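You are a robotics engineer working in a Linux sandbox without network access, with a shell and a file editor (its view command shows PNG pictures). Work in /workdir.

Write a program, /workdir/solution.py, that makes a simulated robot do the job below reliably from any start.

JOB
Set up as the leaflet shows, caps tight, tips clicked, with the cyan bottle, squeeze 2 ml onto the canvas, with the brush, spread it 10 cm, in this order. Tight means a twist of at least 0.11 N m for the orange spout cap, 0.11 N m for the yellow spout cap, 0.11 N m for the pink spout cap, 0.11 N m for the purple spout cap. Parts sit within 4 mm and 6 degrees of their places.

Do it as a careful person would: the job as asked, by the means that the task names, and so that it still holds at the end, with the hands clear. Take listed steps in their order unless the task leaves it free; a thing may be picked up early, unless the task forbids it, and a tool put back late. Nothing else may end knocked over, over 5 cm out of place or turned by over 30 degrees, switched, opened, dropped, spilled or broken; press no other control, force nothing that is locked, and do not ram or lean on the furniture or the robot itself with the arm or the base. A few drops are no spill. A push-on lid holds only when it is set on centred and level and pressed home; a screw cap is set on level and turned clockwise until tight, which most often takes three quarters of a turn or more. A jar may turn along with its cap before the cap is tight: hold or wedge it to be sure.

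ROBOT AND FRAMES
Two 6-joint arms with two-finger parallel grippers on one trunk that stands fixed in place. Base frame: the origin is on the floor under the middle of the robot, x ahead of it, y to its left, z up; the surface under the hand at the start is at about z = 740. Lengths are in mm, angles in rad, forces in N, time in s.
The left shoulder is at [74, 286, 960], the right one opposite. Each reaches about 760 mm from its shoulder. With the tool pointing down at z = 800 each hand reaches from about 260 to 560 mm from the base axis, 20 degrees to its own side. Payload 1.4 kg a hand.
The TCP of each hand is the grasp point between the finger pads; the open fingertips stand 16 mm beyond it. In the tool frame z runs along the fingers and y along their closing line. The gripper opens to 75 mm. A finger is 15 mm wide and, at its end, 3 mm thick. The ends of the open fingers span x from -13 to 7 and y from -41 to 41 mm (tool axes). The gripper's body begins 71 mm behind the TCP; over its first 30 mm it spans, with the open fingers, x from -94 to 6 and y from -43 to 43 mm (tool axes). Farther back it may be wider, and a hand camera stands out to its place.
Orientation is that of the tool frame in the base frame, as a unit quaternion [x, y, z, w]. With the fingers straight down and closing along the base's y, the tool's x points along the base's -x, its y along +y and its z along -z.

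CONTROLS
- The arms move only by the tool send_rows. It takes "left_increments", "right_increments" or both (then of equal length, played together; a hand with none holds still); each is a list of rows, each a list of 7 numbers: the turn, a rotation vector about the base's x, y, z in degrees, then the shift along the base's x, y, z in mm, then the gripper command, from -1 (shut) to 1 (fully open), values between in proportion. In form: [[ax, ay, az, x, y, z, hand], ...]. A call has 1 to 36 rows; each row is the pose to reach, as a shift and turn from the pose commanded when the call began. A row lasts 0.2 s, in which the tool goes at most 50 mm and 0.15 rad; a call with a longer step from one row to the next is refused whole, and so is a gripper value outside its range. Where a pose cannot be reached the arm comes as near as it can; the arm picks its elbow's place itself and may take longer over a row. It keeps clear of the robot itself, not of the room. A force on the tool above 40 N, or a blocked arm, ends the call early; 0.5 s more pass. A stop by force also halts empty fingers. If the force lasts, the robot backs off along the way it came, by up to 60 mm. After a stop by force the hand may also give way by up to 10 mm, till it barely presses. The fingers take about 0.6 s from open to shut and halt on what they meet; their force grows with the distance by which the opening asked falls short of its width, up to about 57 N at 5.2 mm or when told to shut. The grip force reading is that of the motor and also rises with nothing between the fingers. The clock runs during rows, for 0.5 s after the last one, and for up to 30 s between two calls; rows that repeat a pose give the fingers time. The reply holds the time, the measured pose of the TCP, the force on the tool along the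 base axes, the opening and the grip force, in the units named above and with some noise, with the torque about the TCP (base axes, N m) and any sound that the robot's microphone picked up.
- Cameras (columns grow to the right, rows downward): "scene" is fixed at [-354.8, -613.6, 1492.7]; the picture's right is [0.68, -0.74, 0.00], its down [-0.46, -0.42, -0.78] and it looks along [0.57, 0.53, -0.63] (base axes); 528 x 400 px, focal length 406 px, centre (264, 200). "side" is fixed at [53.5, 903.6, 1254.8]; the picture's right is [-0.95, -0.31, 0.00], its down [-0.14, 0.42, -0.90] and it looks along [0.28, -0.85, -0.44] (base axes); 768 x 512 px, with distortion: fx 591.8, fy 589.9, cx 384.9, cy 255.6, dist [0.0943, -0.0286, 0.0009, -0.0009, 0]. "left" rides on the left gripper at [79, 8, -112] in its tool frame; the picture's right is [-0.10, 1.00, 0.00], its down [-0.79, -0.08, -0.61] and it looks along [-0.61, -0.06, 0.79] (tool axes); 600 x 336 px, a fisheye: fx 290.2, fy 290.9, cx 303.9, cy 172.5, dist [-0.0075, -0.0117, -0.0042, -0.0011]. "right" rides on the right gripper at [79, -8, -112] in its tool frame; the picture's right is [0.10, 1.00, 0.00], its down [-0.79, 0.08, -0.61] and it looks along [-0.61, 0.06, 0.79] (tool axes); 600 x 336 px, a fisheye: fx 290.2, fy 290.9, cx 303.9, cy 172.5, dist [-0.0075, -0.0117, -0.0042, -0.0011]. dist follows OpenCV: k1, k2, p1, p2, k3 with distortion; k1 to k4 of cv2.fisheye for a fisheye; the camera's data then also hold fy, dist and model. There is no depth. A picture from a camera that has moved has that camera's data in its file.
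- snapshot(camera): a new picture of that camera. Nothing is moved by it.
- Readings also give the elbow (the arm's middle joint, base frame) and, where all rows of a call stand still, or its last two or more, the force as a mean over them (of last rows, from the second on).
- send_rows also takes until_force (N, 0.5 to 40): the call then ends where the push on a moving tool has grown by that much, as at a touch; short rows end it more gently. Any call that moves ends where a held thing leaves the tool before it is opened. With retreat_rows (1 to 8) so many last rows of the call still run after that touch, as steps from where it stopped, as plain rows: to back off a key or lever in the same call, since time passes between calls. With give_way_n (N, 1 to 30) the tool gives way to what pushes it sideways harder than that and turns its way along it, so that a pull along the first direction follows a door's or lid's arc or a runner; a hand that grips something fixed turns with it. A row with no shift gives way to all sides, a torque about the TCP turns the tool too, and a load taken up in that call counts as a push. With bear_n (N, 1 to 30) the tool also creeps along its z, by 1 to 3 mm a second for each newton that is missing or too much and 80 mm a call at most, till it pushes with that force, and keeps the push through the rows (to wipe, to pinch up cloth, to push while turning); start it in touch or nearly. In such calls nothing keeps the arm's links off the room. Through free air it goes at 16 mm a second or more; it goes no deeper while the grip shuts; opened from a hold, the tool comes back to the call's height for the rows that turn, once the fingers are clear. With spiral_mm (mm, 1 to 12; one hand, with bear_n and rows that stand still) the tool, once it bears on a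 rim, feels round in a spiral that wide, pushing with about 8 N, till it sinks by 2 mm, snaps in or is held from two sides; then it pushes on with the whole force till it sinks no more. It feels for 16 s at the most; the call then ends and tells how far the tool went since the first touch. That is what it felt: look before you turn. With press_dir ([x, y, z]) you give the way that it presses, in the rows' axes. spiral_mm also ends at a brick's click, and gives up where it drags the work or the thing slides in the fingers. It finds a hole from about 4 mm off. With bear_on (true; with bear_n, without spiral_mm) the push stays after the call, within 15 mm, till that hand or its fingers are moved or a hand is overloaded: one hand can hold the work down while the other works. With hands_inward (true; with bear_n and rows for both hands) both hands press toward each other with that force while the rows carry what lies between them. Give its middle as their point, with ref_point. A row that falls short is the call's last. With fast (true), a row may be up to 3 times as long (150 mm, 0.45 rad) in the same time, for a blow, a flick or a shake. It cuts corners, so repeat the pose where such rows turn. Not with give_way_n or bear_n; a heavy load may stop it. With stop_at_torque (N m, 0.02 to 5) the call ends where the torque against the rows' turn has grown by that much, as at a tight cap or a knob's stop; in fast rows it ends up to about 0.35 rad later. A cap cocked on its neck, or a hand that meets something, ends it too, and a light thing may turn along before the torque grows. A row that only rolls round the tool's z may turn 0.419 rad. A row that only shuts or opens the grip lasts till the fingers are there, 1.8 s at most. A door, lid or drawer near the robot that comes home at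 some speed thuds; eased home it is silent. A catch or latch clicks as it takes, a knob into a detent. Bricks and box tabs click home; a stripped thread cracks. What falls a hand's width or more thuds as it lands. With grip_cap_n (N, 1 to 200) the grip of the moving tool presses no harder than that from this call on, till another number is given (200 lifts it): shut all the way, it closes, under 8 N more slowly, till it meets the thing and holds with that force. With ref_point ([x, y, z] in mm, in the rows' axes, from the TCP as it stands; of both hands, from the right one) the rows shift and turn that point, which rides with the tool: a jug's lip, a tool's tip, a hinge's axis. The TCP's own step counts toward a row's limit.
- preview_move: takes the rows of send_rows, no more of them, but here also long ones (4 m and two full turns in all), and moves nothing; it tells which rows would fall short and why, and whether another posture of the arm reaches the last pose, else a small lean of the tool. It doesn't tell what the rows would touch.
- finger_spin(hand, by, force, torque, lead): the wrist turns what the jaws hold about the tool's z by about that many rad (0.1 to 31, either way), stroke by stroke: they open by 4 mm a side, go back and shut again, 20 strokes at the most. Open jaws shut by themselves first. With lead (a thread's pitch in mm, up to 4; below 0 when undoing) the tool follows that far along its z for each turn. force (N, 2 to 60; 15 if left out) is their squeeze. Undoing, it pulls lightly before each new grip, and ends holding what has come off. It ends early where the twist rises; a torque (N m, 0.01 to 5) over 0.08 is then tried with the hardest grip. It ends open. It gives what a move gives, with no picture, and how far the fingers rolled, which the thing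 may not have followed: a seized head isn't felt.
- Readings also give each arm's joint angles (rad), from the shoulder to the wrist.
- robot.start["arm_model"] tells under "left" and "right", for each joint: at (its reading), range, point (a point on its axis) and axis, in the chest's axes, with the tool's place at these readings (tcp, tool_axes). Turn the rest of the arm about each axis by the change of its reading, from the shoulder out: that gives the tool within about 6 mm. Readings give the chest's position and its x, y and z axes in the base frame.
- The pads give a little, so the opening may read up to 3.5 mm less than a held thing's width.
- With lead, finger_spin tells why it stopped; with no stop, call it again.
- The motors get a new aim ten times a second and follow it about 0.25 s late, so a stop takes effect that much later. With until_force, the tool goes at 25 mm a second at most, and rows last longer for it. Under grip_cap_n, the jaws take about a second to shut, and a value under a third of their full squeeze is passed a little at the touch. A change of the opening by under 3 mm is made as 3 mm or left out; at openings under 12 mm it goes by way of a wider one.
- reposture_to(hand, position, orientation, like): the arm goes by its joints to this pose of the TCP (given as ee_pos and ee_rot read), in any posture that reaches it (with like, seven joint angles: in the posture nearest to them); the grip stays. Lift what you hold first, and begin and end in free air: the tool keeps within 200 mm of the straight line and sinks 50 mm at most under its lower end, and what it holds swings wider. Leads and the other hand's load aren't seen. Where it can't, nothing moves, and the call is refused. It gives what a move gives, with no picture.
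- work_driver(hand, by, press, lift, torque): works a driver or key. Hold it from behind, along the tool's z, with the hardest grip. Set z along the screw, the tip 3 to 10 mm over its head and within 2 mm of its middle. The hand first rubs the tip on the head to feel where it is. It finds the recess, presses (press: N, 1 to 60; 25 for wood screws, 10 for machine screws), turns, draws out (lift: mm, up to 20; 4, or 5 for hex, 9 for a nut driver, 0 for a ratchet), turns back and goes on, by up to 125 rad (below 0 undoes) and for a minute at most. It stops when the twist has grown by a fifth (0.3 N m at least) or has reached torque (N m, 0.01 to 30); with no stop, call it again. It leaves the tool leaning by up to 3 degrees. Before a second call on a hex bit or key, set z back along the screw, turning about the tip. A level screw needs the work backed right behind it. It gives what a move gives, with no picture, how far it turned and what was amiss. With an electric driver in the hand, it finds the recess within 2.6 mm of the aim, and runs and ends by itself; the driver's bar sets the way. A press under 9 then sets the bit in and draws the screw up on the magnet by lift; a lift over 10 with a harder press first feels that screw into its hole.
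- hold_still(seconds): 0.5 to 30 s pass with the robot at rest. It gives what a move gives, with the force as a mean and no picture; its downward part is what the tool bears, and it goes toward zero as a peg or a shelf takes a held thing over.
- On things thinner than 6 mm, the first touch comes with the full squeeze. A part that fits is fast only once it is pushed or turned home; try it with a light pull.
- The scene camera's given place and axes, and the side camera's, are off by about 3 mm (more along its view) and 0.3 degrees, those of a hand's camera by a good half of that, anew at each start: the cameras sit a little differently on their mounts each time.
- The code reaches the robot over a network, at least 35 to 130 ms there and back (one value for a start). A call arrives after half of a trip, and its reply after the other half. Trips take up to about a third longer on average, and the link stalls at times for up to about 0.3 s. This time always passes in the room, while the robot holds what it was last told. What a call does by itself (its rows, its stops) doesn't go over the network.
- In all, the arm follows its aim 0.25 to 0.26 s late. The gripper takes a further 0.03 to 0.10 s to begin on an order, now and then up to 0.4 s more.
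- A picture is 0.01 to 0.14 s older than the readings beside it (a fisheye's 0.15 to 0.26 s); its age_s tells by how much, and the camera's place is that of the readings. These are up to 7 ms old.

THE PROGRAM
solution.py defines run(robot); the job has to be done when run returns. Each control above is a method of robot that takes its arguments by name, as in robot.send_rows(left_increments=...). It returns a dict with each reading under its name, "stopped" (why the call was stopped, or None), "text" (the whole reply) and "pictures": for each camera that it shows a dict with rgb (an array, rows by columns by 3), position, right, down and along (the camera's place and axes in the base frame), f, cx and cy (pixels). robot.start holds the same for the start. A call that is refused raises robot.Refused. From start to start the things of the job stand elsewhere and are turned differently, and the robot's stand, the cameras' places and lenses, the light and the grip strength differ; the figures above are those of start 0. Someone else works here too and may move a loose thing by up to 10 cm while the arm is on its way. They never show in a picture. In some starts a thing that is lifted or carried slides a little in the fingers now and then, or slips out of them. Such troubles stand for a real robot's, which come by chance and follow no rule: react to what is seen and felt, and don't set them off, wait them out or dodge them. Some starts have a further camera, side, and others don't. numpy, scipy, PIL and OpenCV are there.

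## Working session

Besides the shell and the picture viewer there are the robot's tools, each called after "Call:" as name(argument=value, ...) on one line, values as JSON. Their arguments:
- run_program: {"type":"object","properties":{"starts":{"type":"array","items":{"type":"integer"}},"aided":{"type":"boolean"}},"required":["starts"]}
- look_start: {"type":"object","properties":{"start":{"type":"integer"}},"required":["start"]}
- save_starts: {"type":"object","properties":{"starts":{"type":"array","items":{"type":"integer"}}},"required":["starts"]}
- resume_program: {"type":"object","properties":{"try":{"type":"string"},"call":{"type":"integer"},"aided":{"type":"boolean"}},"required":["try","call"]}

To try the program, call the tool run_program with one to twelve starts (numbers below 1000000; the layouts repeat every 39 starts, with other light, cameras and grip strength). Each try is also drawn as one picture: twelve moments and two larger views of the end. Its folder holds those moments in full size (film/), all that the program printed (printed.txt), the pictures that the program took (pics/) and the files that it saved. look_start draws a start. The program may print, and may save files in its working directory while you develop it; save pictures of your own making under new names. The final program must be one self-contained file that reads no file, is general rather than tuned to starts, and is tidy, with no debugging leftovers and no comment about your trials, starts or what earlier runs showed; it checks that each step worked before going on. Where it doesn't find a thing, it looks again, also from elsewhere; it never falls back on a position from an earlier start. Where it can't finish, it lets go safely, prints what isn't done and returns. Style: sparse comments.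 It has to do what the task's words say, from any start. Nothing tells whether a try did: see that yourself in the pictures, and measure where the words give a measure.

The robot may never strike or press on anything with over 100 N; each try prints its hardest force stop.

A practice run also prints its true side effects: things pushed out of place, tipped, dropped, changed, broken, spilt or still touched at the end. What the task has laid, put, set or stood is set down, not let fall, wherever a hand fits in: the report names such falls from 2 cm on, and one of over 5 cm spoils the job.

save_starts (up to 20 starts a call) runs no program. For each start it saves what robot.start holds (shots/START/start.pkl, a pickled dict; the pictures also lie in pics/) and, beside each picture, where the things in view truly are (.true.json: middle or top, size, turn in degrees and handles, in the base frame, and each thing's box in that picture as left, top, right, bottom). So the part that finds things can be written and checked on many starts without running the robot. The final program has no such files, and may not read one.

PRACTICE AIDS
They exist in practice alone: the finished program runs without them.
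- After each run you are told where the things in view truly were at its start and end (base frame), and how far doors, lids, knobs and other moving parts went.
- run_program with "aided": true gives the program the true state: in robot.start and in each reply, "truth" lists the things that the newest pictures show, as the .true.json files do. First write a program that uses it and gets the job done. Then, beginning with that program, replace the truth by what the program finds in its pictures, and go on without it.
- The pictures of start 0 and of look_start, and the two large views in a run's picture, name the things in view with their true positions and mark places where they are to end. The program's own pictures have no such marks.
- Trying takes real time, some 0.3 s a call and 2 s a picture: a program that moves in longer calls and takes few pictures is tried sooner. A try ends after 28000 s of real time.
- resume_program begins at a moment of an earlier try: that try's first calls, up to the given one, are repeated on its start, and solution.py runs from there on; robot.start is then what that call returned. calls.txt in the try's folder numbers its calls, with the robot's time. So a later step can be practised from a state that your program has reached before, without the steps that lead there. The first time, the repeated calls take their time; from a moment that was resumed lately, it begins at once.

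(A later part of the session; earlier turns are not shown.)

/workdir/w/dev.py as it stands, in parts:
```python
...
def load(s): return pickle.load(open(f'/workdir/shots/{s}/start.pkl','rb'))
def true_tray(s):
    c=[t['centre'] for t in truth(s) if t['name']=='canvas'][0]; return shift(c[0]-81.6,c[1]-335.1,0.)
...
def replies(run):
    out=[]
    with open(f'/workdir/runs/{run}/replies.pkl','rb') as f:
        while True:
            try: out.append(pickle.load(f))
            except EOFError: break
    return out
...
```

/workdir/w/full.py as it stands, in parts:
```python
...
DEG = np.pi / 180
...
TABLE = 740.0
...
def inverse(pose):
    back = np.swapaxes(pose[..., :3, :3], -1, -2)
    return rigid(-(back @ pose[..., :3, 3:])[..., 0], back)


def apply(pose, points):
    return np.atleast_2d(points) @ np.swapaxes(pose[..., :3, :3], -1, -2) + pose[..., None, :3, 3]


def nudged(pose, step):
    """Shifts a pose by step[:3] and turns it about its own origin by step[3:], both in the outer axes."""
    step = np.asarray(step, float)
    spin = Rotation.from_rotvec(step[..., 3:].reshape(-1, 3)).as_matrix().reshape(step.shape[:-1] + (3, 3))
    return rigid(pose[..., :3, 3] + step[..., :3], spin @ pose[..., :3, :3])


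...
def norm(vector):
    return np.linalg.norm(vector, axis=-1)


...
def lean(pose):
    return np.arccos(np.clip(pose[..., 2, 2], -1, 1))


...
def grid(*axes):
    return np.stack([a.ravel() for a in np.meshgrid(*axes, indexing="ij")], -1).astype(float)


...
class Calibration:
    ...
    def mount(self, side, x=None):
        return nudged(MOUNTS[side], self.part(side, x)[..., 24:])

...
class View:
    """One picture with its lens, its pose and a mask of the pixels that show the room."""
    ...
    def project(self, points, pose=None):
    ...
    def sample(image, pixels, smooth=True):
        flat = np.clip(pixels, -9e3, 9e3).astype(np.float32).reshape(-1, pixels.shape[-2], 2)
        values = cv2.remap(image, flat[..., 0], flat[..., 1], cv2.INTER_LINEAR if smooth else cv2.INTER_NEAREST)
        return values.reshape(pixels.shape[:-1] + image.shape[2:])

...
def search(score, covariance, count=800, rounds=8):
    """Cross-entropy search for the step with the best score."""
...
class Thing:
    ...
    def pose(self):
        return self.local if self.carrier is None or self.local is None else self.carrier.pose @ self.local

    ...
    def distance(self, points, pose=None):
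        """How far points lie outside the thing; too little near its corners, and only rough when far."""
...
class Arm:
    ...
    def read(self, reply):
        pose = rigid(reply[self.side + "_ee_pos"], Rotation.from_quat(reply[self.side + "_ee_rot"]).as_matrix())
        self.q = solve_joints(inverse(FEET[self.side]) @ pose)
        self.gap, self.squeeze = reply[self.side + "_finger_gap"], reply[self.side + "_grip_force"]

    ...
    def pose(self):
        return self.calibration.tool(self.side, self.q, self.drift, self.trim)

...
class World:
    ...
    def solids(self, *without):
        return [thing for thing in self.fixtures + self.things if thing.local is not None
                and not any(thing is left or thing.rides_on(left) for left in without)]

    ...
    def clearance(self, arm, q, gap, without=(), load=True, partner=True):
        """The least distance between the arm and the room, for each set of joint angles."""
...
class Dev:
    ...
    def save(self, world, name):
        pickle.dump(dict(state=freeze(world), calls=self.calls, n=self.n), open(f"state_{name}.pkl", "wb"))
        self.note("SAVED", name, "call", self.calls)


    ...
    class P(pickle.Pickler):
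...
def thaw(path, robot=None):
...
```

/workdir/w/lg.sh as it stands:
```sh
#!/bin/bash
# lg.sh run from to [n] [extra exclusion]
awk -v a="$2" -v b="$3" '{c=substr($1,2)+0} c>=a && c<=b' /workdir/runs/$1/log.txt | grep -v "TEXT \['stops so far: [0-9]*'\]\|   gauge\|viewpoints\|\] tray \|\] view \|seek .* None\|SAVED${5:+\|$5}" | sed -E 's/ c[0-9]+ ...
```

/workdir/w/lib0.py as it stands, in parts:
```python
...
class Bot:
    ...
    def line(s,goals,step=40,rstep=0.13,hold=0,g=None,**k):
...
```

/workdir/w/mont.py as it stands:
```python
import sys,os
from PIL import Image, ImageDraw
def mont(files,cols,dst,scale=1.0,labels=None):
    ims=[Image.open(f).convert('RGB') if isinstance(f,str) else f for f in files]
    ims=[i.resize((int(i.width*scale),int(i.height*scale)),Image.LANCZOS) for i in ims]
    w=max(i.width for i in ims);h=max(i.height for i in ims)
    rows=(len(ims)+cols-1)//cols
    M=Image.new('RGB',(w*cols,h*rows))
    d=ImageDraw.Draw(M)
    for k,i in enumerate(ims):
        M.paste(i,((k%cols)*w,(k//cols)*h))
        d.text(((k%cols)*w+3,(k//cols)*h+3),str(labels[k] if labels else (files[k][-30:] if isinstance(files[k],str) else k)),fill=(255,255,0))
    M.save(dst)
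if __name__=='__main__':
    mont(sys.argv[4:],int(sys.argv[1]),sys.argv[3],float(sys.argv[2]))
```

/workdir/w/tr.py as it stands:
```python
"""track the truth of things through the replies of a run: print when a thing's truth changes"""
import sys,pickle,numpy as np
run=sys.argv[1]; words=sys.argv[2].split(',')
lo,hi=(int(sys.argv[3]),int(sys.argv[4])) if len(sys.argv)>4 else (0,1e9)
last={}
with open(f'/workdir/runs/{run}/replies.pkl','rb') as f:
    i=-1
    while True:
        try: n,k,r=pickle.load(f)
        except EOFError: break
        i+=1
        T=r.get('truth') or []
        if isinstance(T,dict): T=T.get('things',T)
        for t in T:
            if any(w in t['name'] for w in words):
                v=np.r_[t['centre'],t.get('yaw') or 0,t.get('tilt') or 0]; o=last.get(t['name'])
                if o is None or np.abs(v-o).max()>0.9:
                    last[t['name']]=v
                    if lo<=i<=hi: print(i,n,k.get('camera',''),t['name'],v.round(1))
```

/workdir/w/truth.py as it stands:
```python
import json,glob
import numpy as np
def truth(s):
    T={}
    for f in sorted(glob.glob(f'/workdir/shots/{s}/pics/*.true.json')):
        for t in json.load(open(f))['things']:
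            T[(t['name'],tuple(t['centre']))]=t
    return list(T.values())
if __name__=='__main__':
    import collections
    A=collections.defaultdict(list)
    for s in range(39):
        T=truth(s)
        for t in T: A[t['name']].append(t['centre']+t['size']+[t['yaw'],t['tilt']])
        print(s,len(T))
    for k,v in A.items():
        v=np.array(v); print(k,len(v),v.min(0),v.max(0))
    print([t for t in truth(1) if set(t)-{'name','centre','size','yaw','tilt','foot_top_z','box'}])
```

```bash
cd /workdir/w; ./lg.sh 025_start17 596 634 90; python tr.py 025_start17 stool,canvas,short 600 640
```

```text
[596 t1339] sent r miss [-1.4 -1.2 -2.6] gap 43.70 gf 0.10 
[598 t1343] sent r miss [-1.8 -1.5 -4. ] gap 43.70 gf 0.00 
[598 t1343] settle [-1.84 -1.48 -3.97 -0.52 4.1 -2.98]
[599 t1343] cap height 102.26
[600 t1350] sent r miss [-0.5 -0.8 -4.1] gap 44.50 gf 0.10 {'grip_cap_n': 200} 
[601 t1357] sent r miss [-0.7 -0.9 -4.2] gap 44.50 gf 0.00 {'grip_cap_n': 200} 
[602 t1364] sent r miss [-0.7 -0.9 -4.9] gap 44.90 gf 0.10 {'grip_cap_n': 200} 
[603 t1372] sent r miss [-0.6 -1. -3.3] gap 44.50 gf 0.00 {'grip_cap_n': 200} 
[604 t1379] sent r miss [-0.4 -0.3 -3.3] gap 44.50 gf 0.00 {'grip_cap_n': 200} 
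[605 t1386] sent r miss [-0.2 -0.8 -3.7] gap 44.80 gf 0.10 {'grip_cap_n': 200} 
[606 t1394] sent r miss [-1.3 -0.7 -4.6] gap 44.50 gf 0.20 {'grip_cap_n': 200} 
[607 t1394] cap height 98.24
[608 t1401] sent r miss [ 0.1 -0.8 -3.3] gap 44.50 gf 0.00 {'grip_cap_n': 200} 
[609 t1408] sent r miss [-0.1 -0.7 -3.4] gap 44.50 gf 0.10 {'grip_cap_n': 200} 
[610 t1415] sent r miss [-0.4 -0.9 -3.9] gap 44.50 gf 0.10 {'grip_cap_n': 200} 
[611 t1415] TRUTH short pink bottle [659.0, -1.0, 809.0] 143.00 0
[611 t1415] TRUTH pink spout cap [659.0, -1.0, 872.0] -25.00 0
[611 t1415] TRUTH pink spout tip [702.0, -240.0, 749.0] 54.00 0
[612 t1416] sent r miss [1.3 2.3 5.7] gap 44.50 gf 0.20 
[612 t1416] give 11.05
[613 t1420] sent r miss [ 4. -1.1 5. ] gap 30.40 gf 59.20 {'grip_cap_n': 200} stopped in row 11 (right hand): the arm was blocked; the commanded pose is now the measured 
[613 t1420] TEXT ['stops so far: 7', 'stopped in row 11 (right hand): the arm was blocked; the commanded pose is now the measured one']
[614 t1422] sent r miss [3.1 0.2 6.8] gap 34.40 gf 0.10 
[615 t1423] sent r miss [-0.1 0.3 0.3] gap 45.40 gf 0.10 
[616 t1426] sent r miss [ 0.1 -0.8 -2. ] gap 45.40 gf 0.10 
[617 t1429] sent r miss [0.8 0.1 3. ] gap 45.40 gf 0.00 
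[617 t1429] settle [ 0.85 0.13 2.99 6.95 -0.17 1.64]
[618 t1429] TRUTH short pink bottle [659.0, 0.0, 809.0] 139.00 0
[618 t1429] TRUTH pink spout cap [659.0, 0.0, 871.0] -68.00 0
[618 t1429] TRUTH pink spout tip [702.0, -240.0, 749.0] 54.00 0
[619 t1432] sent r miss [ 2. -2.4 -0.1] gap 30.80 gf 59.20 {'grip_cap_n': 200} stopped in row 11 (right hand): the arm was blocked; the commanded pose is now the measured
[619 t1432] TEXT ['stops so far: 8', 'stopped in row 11 (right hand): the arm was blocked; the commanded pose is now the measured one']
[620 t1434] sent r miss [ 4.3 1.2 10.7] gap 34.80 gf 0.10 
[621 t1435] sent r miss [ 0.3 -1. -1.2] gap 44.80 gf 0.10 
[622 t1438] sent r miss [-0.5 -1.1 -5. ] gap 44.80 gf 0.10 
[623 t1441] sent r miss [ 0.1 -0.2 -0.4] gap 44.80 gf 0.10 
[623 t1441] settle [ 0.12 -0.22 -0.38 2.36 -1. 0.76]
[624 t1441] TRUTH short pink bottle [659.0, 0.0, 809.0] 111.00 0
[624 t1441] TRUTH pink spout cap [659.0, 0.0, 871.0] -110.00 0
[624 t1441] TRUTH pink spout tip [702.0, -240.0, 749.0] 54.00 0
[625 t1444] sent r miss [ 1.2 -2.6 -3.9] gap 30.60 gf 58.60 {'grip_cap_n': 200} stopped in row 11 (right hand): the arm was blocked; the commanded pose is now the measure
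[625 t1444] TEXT ['stops so far: 9', 'stopped in row 11 (right hand): the arm was blocked; the commanded pose is now the measured one']
[626 t1446] sent r miss [ 2.8 1.7 11.6] gap 34.60 gf 0.20 
[627 t1447] sent r miss [0.1 0.2 0.2] gap 44.50 gf 0.00 
[628 t1450] sent r miss [ 0.6 -2. -6.3] gap 44.50 gf 0.10 
[629 t1453] sent r miss [-0.3 0.6 -2.2] gap 44.50 gf 0.00 
[629 t1453] settle [-0.25 0.58 -2.23 3.12 5.99 3.17]
[630 t1453] TRUTH short pink bottle [659.0, 1.0, 809.0] 68.00 0
[630 t1453] TRUTH pink spout cap [659.0, 1.0, 871.0] -153.00 0
[630 t1453] TRUTH pink spout tip [702.0, -240.0, 749.0] 54.00 0
[631 t1453] cap height 96.45
[632 t1455] sent r miss [ 0.3 -0.2 6.5] gap 44.50 gf 0.10 
[632 t1455] STEP purple cap
[632 t1455] plan purple cap 3.02 right direct 50.00
[633 t1460] sent r miss [ 4.2 -4.1 2. ] gap 44.50 gf 0.00 
[634 t1460] refit purple cap 0.77 102.00 [-0.33 -1.06 0.05 -0.01 -0. 0. ] [0.99 0.72]
600 send_rows  stool riser [ 571. -106.  784. -179.    0.]
600 send_rows  stool riser [ 487. -105.  784.   90.    0.]
600 send_rows  stool riser [571. 104. 784. -90.   0.]
600 send_rows  stool riser [487. 104. 784. -90.   0.]
600 send_rows  short pink bottle [658.  -1. 809. 154.   0.]
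601 send_rows  stool riser [ 571. -106.  784. -179.    0.]
601 send_rows  stool riser [ 487. -105.  784.   90.    0.]
601 send_rows  stool riser [571. 104. 784. -90.   0.]
601 send_rows  stool riser [487. 104. 784. -90.   0.]
601 send_rows  short pink bottle [658.  -1. 809. 153.   0.]
602 send_rows  stool riser [ 571. -106.  784. -179.    0.]
602 send_rows  stool riser [ 487. -105.  784.   90.    0.]
602 send_rows  stool riser [571. 104. 784. -90.   0.]
602 send_rows  stool riser [487. 104. 784. -90.   0.]
602 send_rows  short pink bottle [658.  -1. 809. 152.   0.]
603 send_rows  stool riser [ 571. -106.  784. -179.    0.]
603 send_rows  stool riser [ 487. -105.  784.   90.    0.]
603 send_rows  stool riser [571. 104. 784. -90.   0.]
603 send_rows  stool riser [487. 104. 784. -90.   0.]
603 send_rows  short pink bottle [658.  -1. 809. 151.   0.]
604 send_rows  stool riser [ 571. -106.  784. -179.    0.]
604 send_rows  stool riser [ 487. -105.  784.   90.    0.]
604 send_rows  stool riser [571. 104. 784. -90.   0.]
604 send_rows  stool riser [487. 104. 784. -90.   0.]
604 send_rows  short pink bottle [657.  -1. 809. 150.   0.]
605 send_rows  stool riser [ 571. -106.  784. -179.    0.]
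605 send_rows  stool riser [ 487. -105.  784.   90.    0.]
605 send_rows  stool riser [571. 104. 784. -90.   0.]
605 send_rows  stool riser [487. 104. 784. -90.   0.]
605 send_rows  short pink bottle [659.   0. 809. 146.   0.]
606 send_rows  stool riser [ 571. -106.  784. -179.    0.]
606 send_rows  stool riser [ 487. -105.  784.   90.    0.]
606 send_rows  stool riser [571. 104. 784. -90.   0.]
606 send_rows  stool riser [487. 104. 784. -90.   0.]
606 send_rows  short pink bottle [659.   0. 809. 145.   0.]
607 snapshot right stool riser [ 571. -106.  784. -179.    0.]
607 snapshot right stool riser [ 487. -105.  784.   90.    0.]
607 snapshot right stool riser [571. 104. 784. -90.   0.]
607 snapshot right stool riser [487. 104. 784. -90.   0.]
608 send_rows  stool riser [ 571. -106.  784. -179.    0.]
608 send_rows  stool riser [ 487. -105.  784.   90.    0.]
608 send_rows  stool riser [571. 104. 784. -90.   0.]
608 send_rows  stool riser [487. 104. 784. -90.   0.]
608 send_rows  short pink bottle [659.  -1. 809. 144.   0.]
609 send_rows  stool riser [ 571. -106.  784. -179.    0.]
609 send_rows  stool riser [ 487. -105.  784.   90.    0.]
609 send_rows  stool riser [571. 104. 784. -90.   0.]
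609 send_rows  stool riser [487. 104. 784. -90.   0.]
609 send_rows  short pink bottle [659.  -1. 809. 143.   0.]
610 send_rows  stool riser [ 571. -106.  784. -179.    0.]
610 send_rows  stool riser [ 487. -105.  784.   90.    0.]
610 send_rows  stool riser [571. 104. 784. -90.   0.]
610 send_rows  stool riser [487. 104. 784. -90.   0.]
611 snapshot scene stool riser [ 571. -106.  784. -179.    0.]
611 snapshot scene stool riser [ 487. -105.  784.   90.    0.]
611 snapshot scene stool riser [571. 104. 784. -90.   0.]
611 snapshot scene stool riser [487. 104. 784. -90.   0.]
612 send_rows  stool riser [ 571. -106.  784. -179.    0.]
612 send_rows  stool riser [ 487. -105.  784.   90.    0.]
612 send_rows  stool riser [571. 104. 784. -90.   0.]
612 send_rows  stool riser [487. 104. 784. -90.   0.]
613 send_rows  stool riser [ 571. -106.  784. -179.    0.]
613 send_rows  stool riser [ 487. -105.  784.   90.    0.]
613 send_rows  stool riser [571. 104. 784. -90.   0.]
613 send_rows  stool riser [487. 104. 784. -90.   0.]
613 send_rows  short pink bottle [659.   0. 809. 139.   0.]
614 send_rows  stool riser [ 571. -106.  784. -179.    0.]
614 send_rows  stool riser [ 487. -105.  784.   90.    0.]
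614 send_rows  stool riser [571. 104. 784. -90.   0.]
614 send_rows  stool riser [487. 104. 784. -90.   0.]
614 send_rows  canvas [527.  -1. 823. -90.   0.]
615 send_rows  stool riser [ 571. -106.  784. -179.    0.]
615 send_rows  stool riser [ 487. -105.  784.   90.    0.]
615 send_rows  stool riser [571. 104. 784. -90.   0.]
615 send_rows  stool riser [487. 104. 784. -90.   0.]
616 send_rows  stool riser [ 571. -106.  784. -179.    0.]
616 send_rows  stool riser [ 487. -105.  784.   90.    0.]
616 send_rows  stool riser [571. 104. 784. -90.   0.]
616 send_rows  stool riser [487. 104. 784. -90.   0.]
616 send_rows  canvas [535. -35. 823. -80.   0.]
617 send_rows  stool riser [ 571. -106.  784. -179.    0.]
617 send_rows  stool riser [ 487. -105.  784.   90.    0.]
617 send_rows  stool riser [571. 104. 784. -90.   0.]
617 send_rows  stool riser [487. 104. 784. -90.   0.]
618 snapshot scene stool riser [ 571. -106.  784. -179.    0.]
618 snapshot scene stool riser [ 487. -105.  784.   90.    0.]
618 snapshot scene stool riser [571. 104. 784. -90.   0.]
618 snapshot scene stool riser [487. 104. 784. -90.   0.]
619 send_rows  stool riser [ 571. -106.  784. -179.    0.]
619 send_rows  stool riser [ 487. -105.  784.   90.    0.]
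619 send_rows  stool riser [571. 104. 784. -90.   0.]
619 send_rows  stool riser [487. 104. 784. -90.   0.]
619 send_rows  short pink bottle [659.   0. 809. 111.   0.]
620 send_rows  stool riser [ 571. -106.  784. -179.    0.]
620 send_rows  stool riser [ 487. -105.  784.   90.    0.]
620 send_rows  stool riser [571. 104. 784. -90.   0.]
620 send_rows  stool riser [487. 104. 784. -90.   0.]
620 send_rows  canvas [533. -34. 823. -80.   0.]
621 send_rows  stool riser [ 571. -106.  784. -179.    0.]
621 send_rows  stool riser [ 487. -105.  784.   90.    0.]
621 send_rows  stool riser [571. 104. 784. -90.   0.]
621 send_rows  stool riser [487. 104. 784. -90.   0.]
622 send_rows  stool riser [ 571. -106.  784. -179.    0.]
622 send_rows  stool riser [ 487. -105.  784.   90.    0.]
622 send_rows  stool riser [571. 104. 784. -90.   0.]
622 send_rows  stool riser [487. 104. 784. -90.   0.]
622 send_rows  canvas [533. -35. 823. -80.   0.]
623 send_rows  stool riser [ 571. -106.  784. -179.    0.]
623 send_rows  stool riser [ 487. -105.  784.   90.    0.]
623 send_rows  stool riser [571. 104. 784. -90.   0.]
623 send_rows  stool riser [487. 104. 784. -90.   0.]
624 snapshot scene stool riser [ 571. -106.  784. -179.    0.]
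624 snapshot scene stool riser [ 487. -105.  784.   90.    0.]
624 snapshot scene stool riser [571. 104. 784. -90.   0.]
624 snapshot scene stool riser [487. 104. 784. -90.   0.]
625 send_rows  stool riser [ 571. -106.  784. -179.    0.]
625 send_rows  stool riser [ 487. -105.  784.   90.    0.]
625 send_rows  stool riser [571. 104. 784. -90.   0.]
625 send_rows  stool riser [487. 104. 784. -90.   0.]
625 send_rows  short pink bottle [659.   1. 809.  68.   0.]
626 send_rows  stool riser [ 571. -106.  784. -179.    0.]
626 send_rows  stool riser [ 487. -105.  784.   90.    0.]
626 send_rows  stool riser [571. 104. 784. -90.   0.]
626 send_rows  stool riser [487. 104. 784. -90.   0.]
627 send_rows  stool riser [ 571. -106.  784. -179.    0.]
627 send_rows  stool riser [ 487. -105.  784.   90.    0.]
627 send_rows  stool riser [571. 104. 784. -90.   0.]
627 send_rows  stool riser [487. 104. 784. -90.   0.]
628 send_rows  stool riser [ 571. -106.  784. -179.    0.]
628 send_rows  stool riser [ 487. -105.  784.   90.    0.]
628 send_rows  stool riser [571. 104. 784. -90.   0.]
628 send_rows  stool riser [487. 104. 784. -90.   0.]
629 send_rows  stool riser [ 571. -106.  784. -179.    0.]
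629 send_rows  stool riser [ 487. -105.  784.   90.    0.]
629 send_rows  stool riser [571. 104. 784. -90.   0.]
629 send_rows  stool riser [487. 104. 784. -90.   0.]
630 snapshot scene stool riser [ 571. -106.  784. -179.    0.]
630 snapshot scene stool riser [ 487. -105.  784.   90.    0.]
630 snapshot scene stool riser [571. 104. 784. -90.   0.]
630 snapshot scene stool riser [487. 104. 784. -90.   0.]
631 snapshot right stool riser [ 571. -106.  784. -179.    0.]
631 snapshot right stool riser [ 487. -105.  784.   90.    0.]
631 snapshot right stool riser [571. 104. 784. -90.   0.]
631 snapshot right stool riser [487. 104. 784. -90.   0.]
632 send_rows  stool riser [ 571. -106.  784. -179.    0.]
632 send_rows  stool riser [ 487. -105.  784.   90.    0.]
632 send_rows  stool riser [571. 104. 784. -90.   0.]
632 send_rows  stool riser [487. 104. 784. -90.   0.]
633 send_rows  stool riser [ 571. -106.  784. -179.    0.]
633 send_rows  stool riser [ 487. -105.  784.   90.    0.]
633 send_rows  stool riser [571. 104. 784. -90.   0.]
633 send_rows  stool riser [487. 104. 784. -90.   0.]
634 snapshot right stool riser [ 571. -106.  784. -179.    0.]
634 snapshot right stool riser [ 487. -105.  784.   90.    0.]
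634 snapshot right stool riser [571. 104. 784. -90.   0.]
634 snapshot right stool riser [487. 104. 784. -90.   0.]
635 send_rows  stool riser [ 571. -106.  784. -179.    0.]
635 send_rows  stool riser [ 487. -105.  784.   90.    0.]
635 send_rows  stool riser [571. 104. 784. -90.   0.]
635 send_rows  stool riser [487. 104. 784. -90.   0.]
636 send_rows  stool riser [ 571. -106.  784. -179.    0.]
636 send_rows  stool riser [ 487. -105.  784.   90.    0.]
636 send_rows  stool riser [571. 104. 784. -90.   0.]
636 send_rows  stool riser [487. 104. 784. -90.   0.]
637 send_rows  stool riser [ 571. -106.  784. -179.    0.]
637 send_rows  stool riser [ 487. -105.  784.   90.    0.]
637 send_rows  stool riser [571. 104. 784. -90.   0.]
637 send_rows  stool riser [487. 104. 784. -90.   0.]
638 snapshot right stool riser [ 571. -106.  784. -179.    0.]
638 snapshot right stool riser [ 487. -105.  784.   90.    0.]
638 snapshot right stool riser [571. 104. 784. -90.   0.]
638 snapshot right stool riser [487. 104. 784. -90.   0.]
639 send_rows  stool riser [ 571. -106.  784. -179.    0.]
639 send_rows  stool riser [ 487. -105.  784.   90.    0.]
639 send_rows  stool riser [571. 104. 784. -90.   0.]
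639 send_rows  stool riser [487. 104. 784. -90.   0.]
640 send_rows  stool riser [ 571. -106.  784. -179.    0.]
640 send_rows  stool riser [ 487. -105.  784.   90.    0.]
640 send_rows  stool riser [571. 104. 784. -90.   0.]
640 send_rows  stool riser [487. 104. 784. -90.   0.]
```

```bash
cd /workdir/w; ./lg.sh 025_start13 584 600 50; sed -n 590,600p ../runs/025_start13/calls.txt | cut -c1-200
```

```text
[584 t1305] PLACED drip cup 0.76 118.00 [-0.4 0.46 1.72] 1.12 | TRUE [557.0, -135.0, 784.0] yaw -126.0 tilt 0
[584 t1305] STEP squeezing the paint
[584 t1305] painting 1 7.08 1.44 right 31.00 72.00 22.00 9.00
[584 t1305] painting -1 6.86 3.00 right 16.00 -60.00 40.00 56.00
[585 t1314] sent r miss [-0.3 -0.5 -1.2] gap 59.10 gf 0.10 
[586 t1314] refit cyan bottle 1.00 68.00 [-0.96 0.31 0.08 -0. -0. -0. ] [1.11 0.87]
[587 t1319] sent r miss [-0.5 -0.6 -0.4] gap 59.10 gf 0.20 
[587 t1319] settle [-0.48 -0.63 -0.37 3.66 -0.51 -0.2 ]
[588 t1321] sent r miss [ 1.5 0.6 -0.9] gap 59.10 gf 0.10 
[588 t1321] at grasp [-1.16 1.48 0.38] [ 439.85 -291.03 740.5 ]
[589 t1323] sent r miss [-0.6 0.1 -0.6] gap 44.50 gf 6.00 {'grip_cap_n': 2.0} 
[590 t1323] seen [ 1.21 -0.38 -4.98 -0.06 -0.4 0.14]
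[591 t1325] sent r miss [4.6 0.6 5. ] gap 44.50 gf 5.50 
[592 t1325] own? cyan bottle 2.49 [-0.8 0.09 0.69 0.04 -2.5 -0.09] [1.07 0.57 0.36 0.56 0.98 0.3 ] 
[592 t1325] both? cyan bottle 0.00 [ 0.41 -0.11 -4.19 -0.03 -2.9 0.06] 
[592 t1325] measured cyan bottle ((1.0), (45.0)) [ 433.41 -290.93 766.62] lean 1.24 
[593 t1330] sent l miss [-1.2 -3.3 -2. ] gap 9.50 gf 0.10 
[594 t1336] sent r miss [ 61.7 164.8 85.1] gap 44.50 gf 5.80 
[595 t1338] sent r miss [ 92.5 130.4 53. ] gap 33.60 gf 0.10 stopped in row 5 (right hand): the held thing left the tool; the commanded pose is now the measured one
[595 t1338] TEXT ['stops so far: 6', 'stopped in row 5 (right hand): the held thing left the tool; the commanded pose is now the measured one']
[596 t1340] sent r miss [1.3 0.6 0. ] gap 0.00 gf 43.20 
[596 t1340] TROUBLE the cyan bottle slipped from the fingers
[596 t1340] DOSETEST none 30 0.00 inf
[596 t1340] DOSETEST none 15 0.00 inf
[596 t1340] DOSETEST none 30 0.75 inf
[596 t1340] DOSETEST none 50 0.60 inf
[596 t1340] DOSETEST none 0 0.00 inf
[596 t1340] DOSETEST none 40 0.00 inf
[596 t1340] DOSETEST none 60 0.00 inf
[596 t1340] CRASH Traceback (most recent call last):
[596 t1340] STEP spreading it
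[597 t1344] sent r miss [-1.7 -3.6 4.3] gap 0.00 gf 43.60 
590 1323.5 s snapshot
591 1325.2 s send_rows
592 1325.3 s snapshot
593 1329.9 s send_rows
594 1336.5 s send_rows
595 1337.9 s send_rows
596 1340.3 s send_rows
597 1344.0 s send_rows
```

```bash
cd /workdir/w; grep "sweep\|give " ../runs/025_start17/log.txt | cut -c1-100; cat > t50.py <<'E'
from dev import *
R=[]
with open('/workdir/runs/025_start17/replies.pkl','rb') as f:
    for i in range(632):
        n,k,r=pickle.load(f)
        if i>=608: r.pop('pictures'); R.append((i,n,k,r))
w=thaw('/workdir/runs/025_start17/state_pink_cap.pkl'); a=w.arms[1]
for i,n,k,r in R:
    if n!='send_rows': continue
    a.read(r); P=a.pose; cam=P@w.calibration.mount('right')
    print(i,P[:3,3].round(),'tilt %.1f'%(180-lean(P)/DEG),'cam',cam[:3,3].round(),'clear',w.clearance(a,a.q[None],44,[w.caps[2],w.bottles[2]]).round(1),(a.q/DEG).round(),len(k['right_increments']))
E
python t50.py
```

```text
[446 t931 c120] sweep left 55.00 320.00 410.00
[463 t1013 c121] give 9.75
[520 t1129 c128] sweep left 55.00 350.00 390.00
[548 t1248 c130] give 9.55
[595 t1336 c136] sweep right 60.00 320.00 390.00
[612 t1416 c137] give 11.05
[651 t1486 c141] sweep right 55.00 310.00 390.00
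[667 t1561 c142] give 10.16
608 [661. -19. 871.] tilt 60.2 cam [ 596. -141.  859.] clear [10.] [ 18.  63.  50.  15.  36. -21.] 30
609 [661. -20. 871.] tilt 60.4 cam [ 596. -141.  858.] clear [9.] [ 18.  63.  50.  14.  37. -21.] 30
610 [661. -19. 871.] tilt 60.2 cam [ 596. -141.  859.] clear [9.5] [ 18.  63.  50.  15.  36. -21.] 30
612 [658. -21. 861.] tilt 59.5 cam [ 568. -125.  851.] clear [1.3] [ 21.  58.  62.   3.  24. -11.] 3
613 [651.  -9. 859.] tilt 60.4 cam [514. -24. 847.] clear [-2.5] [ 32.  58.  63.   3. -23.  16.] 11
614 [648.  -9. 853.] tilt 58.5 cam [511. -26. 845.] clear [-4.9] [ 32.  59.  62.   5. -22.  17.] 9
615 [648.  -9. 852.] tilt 58.5 cam [511. -26. 844.] clear [-5.2] [ 32.  59.  62.   5. -22.  17.] 1
616 [658. -16. 870.] tilt 60.3 cam [ 568. -120.  858.] clear [7.9] [ 21.  57.  62.   3.  24. -11.] 10
617 [658. -18. 865.] tilt 59.7 cam [ 568. -122.  854.] clear [4.6] [ 21.  58.  62.   3.  24. -11.] 12
619 [654.  -9. 864.] tilt 60.6 cam [517. -25. 851.] clear [1.7] [ 31.  58.  62.   3. -22.  16.] 11
620 [649. -10. 854.] tilt 58.7 cam [513. -27. 845.] clear [-4.3] [ 31.  59.  62.   5. -22.  16.] 9
621 [649.  -9. 855.] tilt 58.7 cam [512. -26. 847.] clear [-3.1] [ 31.  59.  61.   5. -22.  16.] 1
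622 [659. -15. 873.] tilt 60.5 cam [ 568. -119.  860.] clear [10.6] [ 21.  57.  62.   3.  23. -11.] 10
623 [659. -18. 869.] tilt 59.9 cam [ 569. -122.  857.] clear [7.6] [ 21.  58.  62.   4.  24. -11.] 12
625 [655.  -9. 868.] tilt 61.1 cam [518. -24. 854.] clear [4.3] [ 31.  58.  62.   3. -22.  17.] 11
626 [652. -10. 856.] tilt 58.9 cam [515. -26. 847.] clear [-2.2] [ 31.  59.  61.   5. -22.  17.] 9
627 [652. -10. 856.] tilt 58.8 cam [515. -26. 847.] clear [-2.1] [ 31.  59.  61.   5. -22.  17.] 1
628 [658. -15. 874.] tilt 60.3 cam [ 567. -119.  862.] clear [12.3] [ 21.  57.  62.   3.  23. -11.] 10
629 [659. -18. 870.] tilt 60.1 cam [ 569. -122.  858.] clear [8.9] [ 21.  57.  62.   3.  24. -11.] 12
```

```bash
cd /workdir/w; cat > t51.py <<'E'
import re,glob,numpy as np
for f in sorted(glob.glob('/workdir/runs/025_*/log.txt')):
    L=open(f).read().split('\n'); out=[]
    for i,l in enumerate(L):
        if '] sweep' in l: sw=l.split('sweep')[1].split()
        if '] give ' in l:
            g=float(l.split()[-1]); nxt=[m for m in L[i+1:i+4] if ' sent ' in m][0]
            lag=re.search(r'lag \[([^]]*)\]',nxt).group(1).split()
            tw=[m for m in L[i+1:i+40] if 'TWIST' in m][:3]
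            out.append(f"{sw[0][0]}{float(sw[1]):.0f}/{float(sw[3])-float(sw[2]):.0f} g{g:.1f} lag1 {lag[1]} {'BLOCK' if 'blocked' in nxt else ''} "+','.join(m.split('TWIST')[1].split()[1] for m in tw))
    print(f.split('/')[3][4:],' | '.join(out))
E
python t51.py; grep -h "sent.*stopped" ../runs/025_*/log.txt | grep -o "stopped in.*" | sed 's/row [0-9]*//' | sort | uniq -c
```

```text
start13 l31/120 g6.0 lag1 131.  0.19,0.07,0.22 | l37/110 g7.0 lag1 142. BLOCK  | r37/110 g7.1 lag1 133. BLOCK 
start14 
start16 l16/190 g4.7 lag1 118.  0.10,0.16,0.17 | l16/130 g4.8 lag1 125.  0.18,0.21,0.22 | l24/120 g5.9 lag1 132.  0.25,0.20,0.19 | l31/100 g7.2 lag1 153. BLOCK 0.28
start17 l55/90 g9.8 lag1 158. BLOCK  | l55/40 g9.6 lag1 183. BLOCK  | r60/70 g11.1 lag1 139. BLOCK  | r55/80 g10.2 lag1 146. BLOCK 
start18 l8/220 g3.5 lag1 130.  0.17,0.19,0.20 | l16/130 g4.3 lag1 123.  0.12,0.23,0.19 | l31/110 g6.3 lag1 135.  0.28,0.21,0.25 | r24/140 g5.0 lag1 136.  0.13,0.02,0.25
start19 l37/100 g7.8 lag1 143. BLOCK  | l42/90 g8.6 lag1 149. BLOCK  | l42/60 g9.0 lag1 157. BLOCK  | r46/90 g8.5 lag1 151. BLOCK 
start20 l31/100 g6.8 lag1 145. BLOCK 0.26,0.25 | l37/110 g7.6 lag1 154. BLOCK  | l42/100 g8.3 lag1 164. BLOCK  | l46/90 g9.1 lag1 176. BLOCK 
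start21 l24/140 g5.0 lag1 125.  0.27,0.21,0.29 | l24/130 g5.1 lag1 131.  0.16,0.22,0.25 | l31/110 g6.2 lag1 134.  0.20,0.15,0.28 | l37/90 g7.1 lag1 153. BLOCK 
start22 l8/220 g3.4 lag1 122.  0.20,0.19,0.19 | l8/220 g3.6 lag1 124.  0.21,0.20,0.18 | l24/130 g5.2 lag1 129.  0.26,0.23,0.26 | r24/110 g5.6 lag1 129.  0.19,0.19,0.23
start24 l42/80 g8.6 lag1 159. BLOCK  | l46/70 g9.2 lag1 164. BLOCK  | l46/40 g9.5 lag1 205. BLOCK  | r55/70 g10.4 lag1 140. BLOCK 
start25 l46/90 g9.5 lag1 154. BLOCK  | l46/60 g9.8 lag1 153. BLOCK 
start26 l16/150 g4.4 lag1 123.  0.09,0.14,0.21 | l31/120 g6.4 lag1 135.  0.14,0.19,0.24 | l37/100 g7.6 lag1 150. BLOCK 
      1 stopped in  (left hand): the arm was blocked (forearm on something outside); the commanded pose is now the measured one
     51 stopped in  (left hand): the arm was blocked; the commanded pose is now the measured one
      1 stopped in  (left hand): the force on the tool changed by as much as was asked; the commanded pose now lies on the row's line, as far along as the tool got
      1 stopped in  (left hand): the held thing left the tool; the commanded pose is now the measured one
     15 stopped in  (right hand): the arm was blocked; the commanded pose is now the measured one
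      1 stopped in  (right hand): the force on the tool changed by as much as was asked; the commanded pose now lies on the row's line, as far along as the tool got
      2 stopped in  (right hand): the held thing left the tool; the commanded pose is now the measured one
```

```bash
cd /workdir/w; cat > t52.py <<'E'
import pickle,re,collections,numpy as np
for s in (17,20,24,13):
    out=[]
    with open(f'/workdir/runs/025_start{s}/replies.pkl','rb') as f:
        i=-1
        while True:
            try: n,k,r=pickle.load(f)
            except EOFError: break
            i+=1
            if r.get('stopped') and 'blocked' in r['stopped']:
                rows=np.array(k.get('left_increments') or k.get('right_increments'))
                out.append(f"{re.search(r'row (\d+)',r['stopped']).group(1)}/{len(rows)}:{np.linalg.norm(rows[-1,3:6]):.0f}")
    print(s,' '.join(out))
E
python t52.py; grep -h "forearm on" ../runs/025_*/log.txt | cut -c1-250 | head -2; grep -l "forearm on" ../runs/025_*/log.txt; grep -h "blocked" ../runs/02[0-4]_*/log.txt | grep -o "row [0-9]*" | sort | uniq -c
```

```text
17 11/11:188 11/11:189 11/11:189 11/11:207 11/11:208 11/11:206 11/11:190 11/11:191 11/11:192 11/11:190 11/11:190 11/11:190
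20 11/11:144 11/11:162 11/11:163 11/11:162 11/11:180 11/11:181 11/11:181 11/11:193 11/11:193 11/11:194
24 11/11:184 11/11:185 11/11:185 11/11:193 11/11:190 11/11:194 11/11:193 11/11:194 11/11:194 11/11:193 11/11:192 11/11:194
13 11/11:150 11/11:151 11/11:152 11/11:150 11/11:152 11/11:150
[613 t1104 c182]   sent l lag [ 14. -48.  33. 288.  -0. 478.] miss [  0.4   8.6 -24.8] gap 44.50 gf 0.10 F [0.9, -0.6, -0.7] T [-0.03, 0.01, -0.01]  stopped in row 32 (left hand): the arm was blocked (forearm on something outside); the commanded pose
[613 t1104 c182]   TEXT ['the left forearm leant on something, up to 13 N', 'stops so far: 1', 'stopped in row 32 (left hand): the arm was blocked (forearm on something outside); the commanded pose is now the measured one']
../runs/025_start14/log.txt
      4 row 10
      2 row 12
      4 row 14
      2 row 28
      2 row 9
```

```bash
cd /workdir/w; ./lg.sh 025_start14 596 620 40 "seek\|refit"; grep "STEP\|GAVE" ../runs/025_start14/log.txt | cut -c1-100 | tail -14
```

```text
[597 t1070] sent r miss [-0.9 1.7 -5.5] gap 9.30 gf 0.00 
[599 t1073] sent r miss [-0.1 1.5 0.5] gap 9.30 gf 0.00 
[602 t1077] sent r miss [-1.6 0.7 -1.5] gap 9.30 gf 0.10 
[604 t1080] sent r miss [-0.7 1.9 -5.1] gap 9.30 gf 0.10 
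[606 t1085] sent r miss [-3.4 0.4 -0.8] gap 9.30 gf 0.10 
[608 t1088] sent r miss [ 0. -0.8 -1. ] gap 9.30 gf 0.10 
[610 t1092] sent l miss [5.5 8.5 0.9] gap 9.30 gf 0.00 
[611 t1092] canvas hold [ 0. 122.] -40.00 -1.00 0.00 16.00 19.86
[612 t1097] sent r miss [-2.1 1.2 -0.9] gap 9.30 gf 0.00 
[613 t1104] sent l miss [ 0.4 8.6 -24.8] gap 44.50 gf 0.10 stopped in row 32 (left hand): the arm was blocked (forearm on something outside); the commanded pose is now th
[613 t1104] TEXT ['the left forearm leant on something, up to 13 N', 'stops so far: 1', 'stopped in row 32 (left hand): the arm was blocked (forearm on something outside)
[614 t1107] sent l miss [ 1.4 1.8 -0.2] gap 48.30 gf 0.10 
[614 t1107] TEXT ['the left forearm leant on something, up to 8 N', 'stops so far: 1']
[614 t1107] TROUBLE the arm was stopped on its way
[615 t1108] sent l miss [ 0.5 -1. -0.6] gap 60.50 gf 0.00 
[616 t1111] sent r miss [-2. -0.1 -3.5] gap 9.30 gf 0.00 
[619 t1118] sent l miss [-218.9 -50.8 -100.9] gap 60.50 gf 0.00 
[620 t1123] sent l miss [ 2.1 0.1 -2.3] gap 60.50 gf 0.00 
[26 t51 c48] STEP riser 1
[46 t122 c52] STEP riser 2
[67 t167 c56] STEP riser 3
[192 t393 c83] GAVE UP riser 3 the fingers missed the riser
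[192 t393 c83] STEP riser 4
[478 t854 c146] GAVE UP riser 4 the riser was not found
[478 t854 c146] STEP canvas
[651 t1192 c192] GAVE UP canvas no free way for the arm
```

```bash
cd /workdir/w; cat > t53.py <<'E'
from dev import *
R={}
with open('/workdir/runs/025_start13/replies.pkl','rb') as f:
    for i in range(597):
        n,k,r=pickle.load(f)
        if i>=589: r.pop('pictures'); R[i]=(n,k,r)
w=thaw('/workdir/runs/025_start13/state_drip_cup.pkl'); a=w.arms[1]
a.read(R[589][2]); local=inverse(a.pose)@w.cyan.pose; print('tilt',180-lean(a.pose)/DEG)
for i,prev in ((594,591),(595,594)):
    a.read(R[prev][2]); P0=a.pose; rows=np.array(R[i][1]['right_increments'])
    P=nudged(P0,np.c_[rows[:,3:6],rows[:,:3]*DEG])
    for j,p in enumerate(P):
        if j%2==0 or i==595:
            b=p@local; pts=apply(b,w.cyan.points); print(i,j+1,p[:3,3].round(),'bottle lean %.0f low %.0f'%(lean(b)/DEG,pts[:,2].min()),'canvas %.0f'%w.canvas.distance(pts).min(),'others %.0f'%min(t.distance(pts).min() for t in w.solids(w.cyan,w.canvas)))
a.read(R[595][2]); print(a.pose[:3,3],R[595][2]['text'][-300:])
E
python t53.py
```

```text
tilt 66.41021624625297
594 1 [ 430. -289.  834.] bottle lean 2 low 770 canvas 148 others 98
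594 3 [ 433. -292.  853.] bottle lean 2 low 790 canvas 151 others 101
594 5 [ 434. -296.  877.] bottle lean 2 low 814 canvas 154 others 111
594 7 [ 432. -301.  902.] bottle lean 2 low 839 canvas 159 others 126
594 9 [ 428. -304.  922.] bottle lean 2 low 858 canvas 164 others 139
594 11 [ 428. -284.  902.] bottle lean 9 low 836 canvas 137 others 108
594 13 [ 422. -263.  883.] bottle lean 17 low 815 canvas 112 others 78
594 15 [ 412. -243.  866.] bottle lean 25 low 798 canvas 87 others 52
594 17 [ 398. -223.  853.] bottle lean 33 low 785 canvas 65 others 34
594 19 [ 380. -204.  843.] bottle lean 42 low 778 canvas 49 others 24
594 21 [ 360. -186.  838.] bottle lean 51 low 777 canvas 50 others 23
594 23 [ 340. -168.  838.] bottle lean 61 low 783 canvas 32 others 41
594 25 [ 319. -151.  843.] bottle lean 70 low 796 canvas 28 others 33
595 1 [ 308. -137.  860.] bottle lean 78 low 820 canvas 31 others 45
595 2 [ 300. -130.  867.] bottle lean 83 low 831 canvas 33 others 45
595 3 [ 292. -122.  874.] bottle lean 88 low 844 canvas 36 others 50
595 4 [ 285. -115.  883.] bottle lean 93 low 854 canvas 40 others 54
595 5 [ 280. -108.  892.] bottle lean 97 low 860 canvas 47 others 61
595 6 [ 275. -101.  902.] bottle lean 102 low 866 canvas 51 others 66
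595 7 [272. -95. 913.] bottle lean 107 low 872 canvas 55 others 69
595 8 [270. -89. 924.] bottle lean 112 low 878 canvas 60 others 74
595 9 [269. -82. 935.] bottle lean 116 low 885 canvas 66 others 80
595 10 [269. -76. 947.] bottle lean 121 low 890 canvas 73 others 87
595 11 [271. -71. 958.] bottle lean 125 low 896 canvas 80 others 94
595 12 [274. -65. 970.] bottle lean 129 low 902 canvas 87 others 101
595 13 [278. -60. 981.] bottle lean 133 low 909 canvas 94 others 108
595 14 [284. -55. 992.] bottle lean 137 low 915 canvas 101 others 115
595 15 [292. -50. 999.] bottle lean 140 low 921 canvas 104 others 119
595 16 [303. -43. 995.] bottle lean 140 low 916 canvas 95 others 110
595 17 [315. -35. 990.] bottle lean 140 low 911 canvas 85 others 102
595 18 [326. -27. 984.] bottle lean 140 low 906 canvas 77 others 94
595 19 [336. -19. 979.] bottle lean 140 low 900 canvas 69 others 88
595 20 [346. -11. 973.] bottle lean 140 low 894 canvas 62 others 83
595 21 [355.  -3. 966.] bottle lean 140 low 888 canvas 56 others 80
595 22 [364.   5. 960.] bottle lean 140 low 881 canvas 49 others 77
595 23 [372.  13. 953.] bottle lean 140 low 874 canvas 43 others 76
595 24 [377.  18. 949.] bottle lean 140 low 870 canvas 38 others 75
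595 25 [380.  21. 947.] bottle lean 140 low 868 canvas 36 others 76
595 26 [380.  21. 947.] bottle lean 140 low 868 canvas 36 others 76
[ 286.27 -110.64  886.71]  -270.0, 1211.0]
right joints allow a turn about the tool's z of: [1.396, -2.967]
chest position: [0.1, -0.1, 960.1]
chest axes: [[1.0, 0.0, 0.0], [0.0, 1.0, 0.0], [0.0, 0.0, 1.0]]
stops so far: 6
stopped in row 5 (right hand): the held thing left the tool; the commanded pose is now the measured one
```

View /workdir/runs/025_start13/film/11_1344s.png

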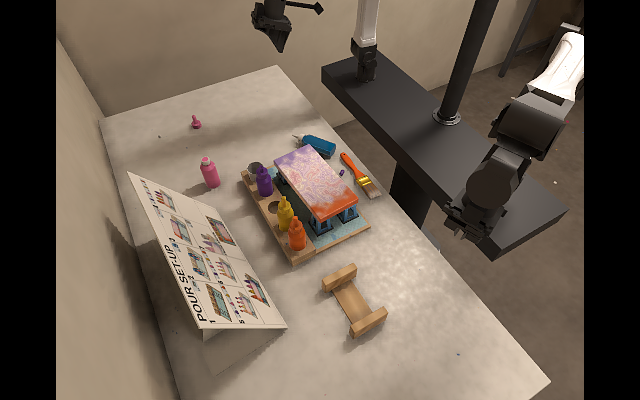

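```bash
cd /workdir/w; ls ../shots | wc -l; python - <<'E'
from dev import *
print(sorted({t['name'] for t in truth(0)}))
ims=[]
for s in range(39):
    S=load(s); v=View(S['pictures']['scene']); T=true_tray(s)
    xs=np.arange(60,420,1.6); ys=np.arange(330,-480,-1.6)
    g=grid(xs[::-1],ys,[TABLE]).reshape(len(xs),len(ys),3)
    im=v.sample(np.ascontiguousarray(v.rgb),v.project(apply(T,g.reshape(-1,3)).reshape(g.shape)))
    im=Image.fromarray(im).resize((380,170)); d=ImageDraw.Draw(im)
    for x in (200,250,300,350): r=(420-x)/360*170; d.line((0,r,8,r),fill=(255,0,0)); d.line((372,r,380,r),fill=(255,0,0)); [d.point((c,r),fill=(255,0,0)) for c in range(0,380,6)]
    for y in (200,0,-200,-400): c=(330-y)/810*380; [d.point((c,r),fill=(0,0,255)) for r in range(0,170,4)]
    d.text((300,2),f'{s} x{T[0,3]:.0f} y{T[1,3]:.0f}',fill=(0,0,0)); ims.append(im)
for k in range(2):
    W=Image.new('RGB',(380*4,170*5))
    for i,im in enumerate(ims[20*k:20*k+20]): W.paste(im,(380*(i%4),170*(i//4)))
    W.save(f'/tmp/leaf{k}.png')
E
```

```text
39
['canvas', 'orange spout cap', 'orange spout tip', 'pink spout cap', 'pink spout tip', 'short orange bottle', 'short pink bottle', 'short purple bottle', 'short yellow bottle', 'small drip cup', 'stool riser', 'yellow spout cap', 'yellow spout tip']
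```

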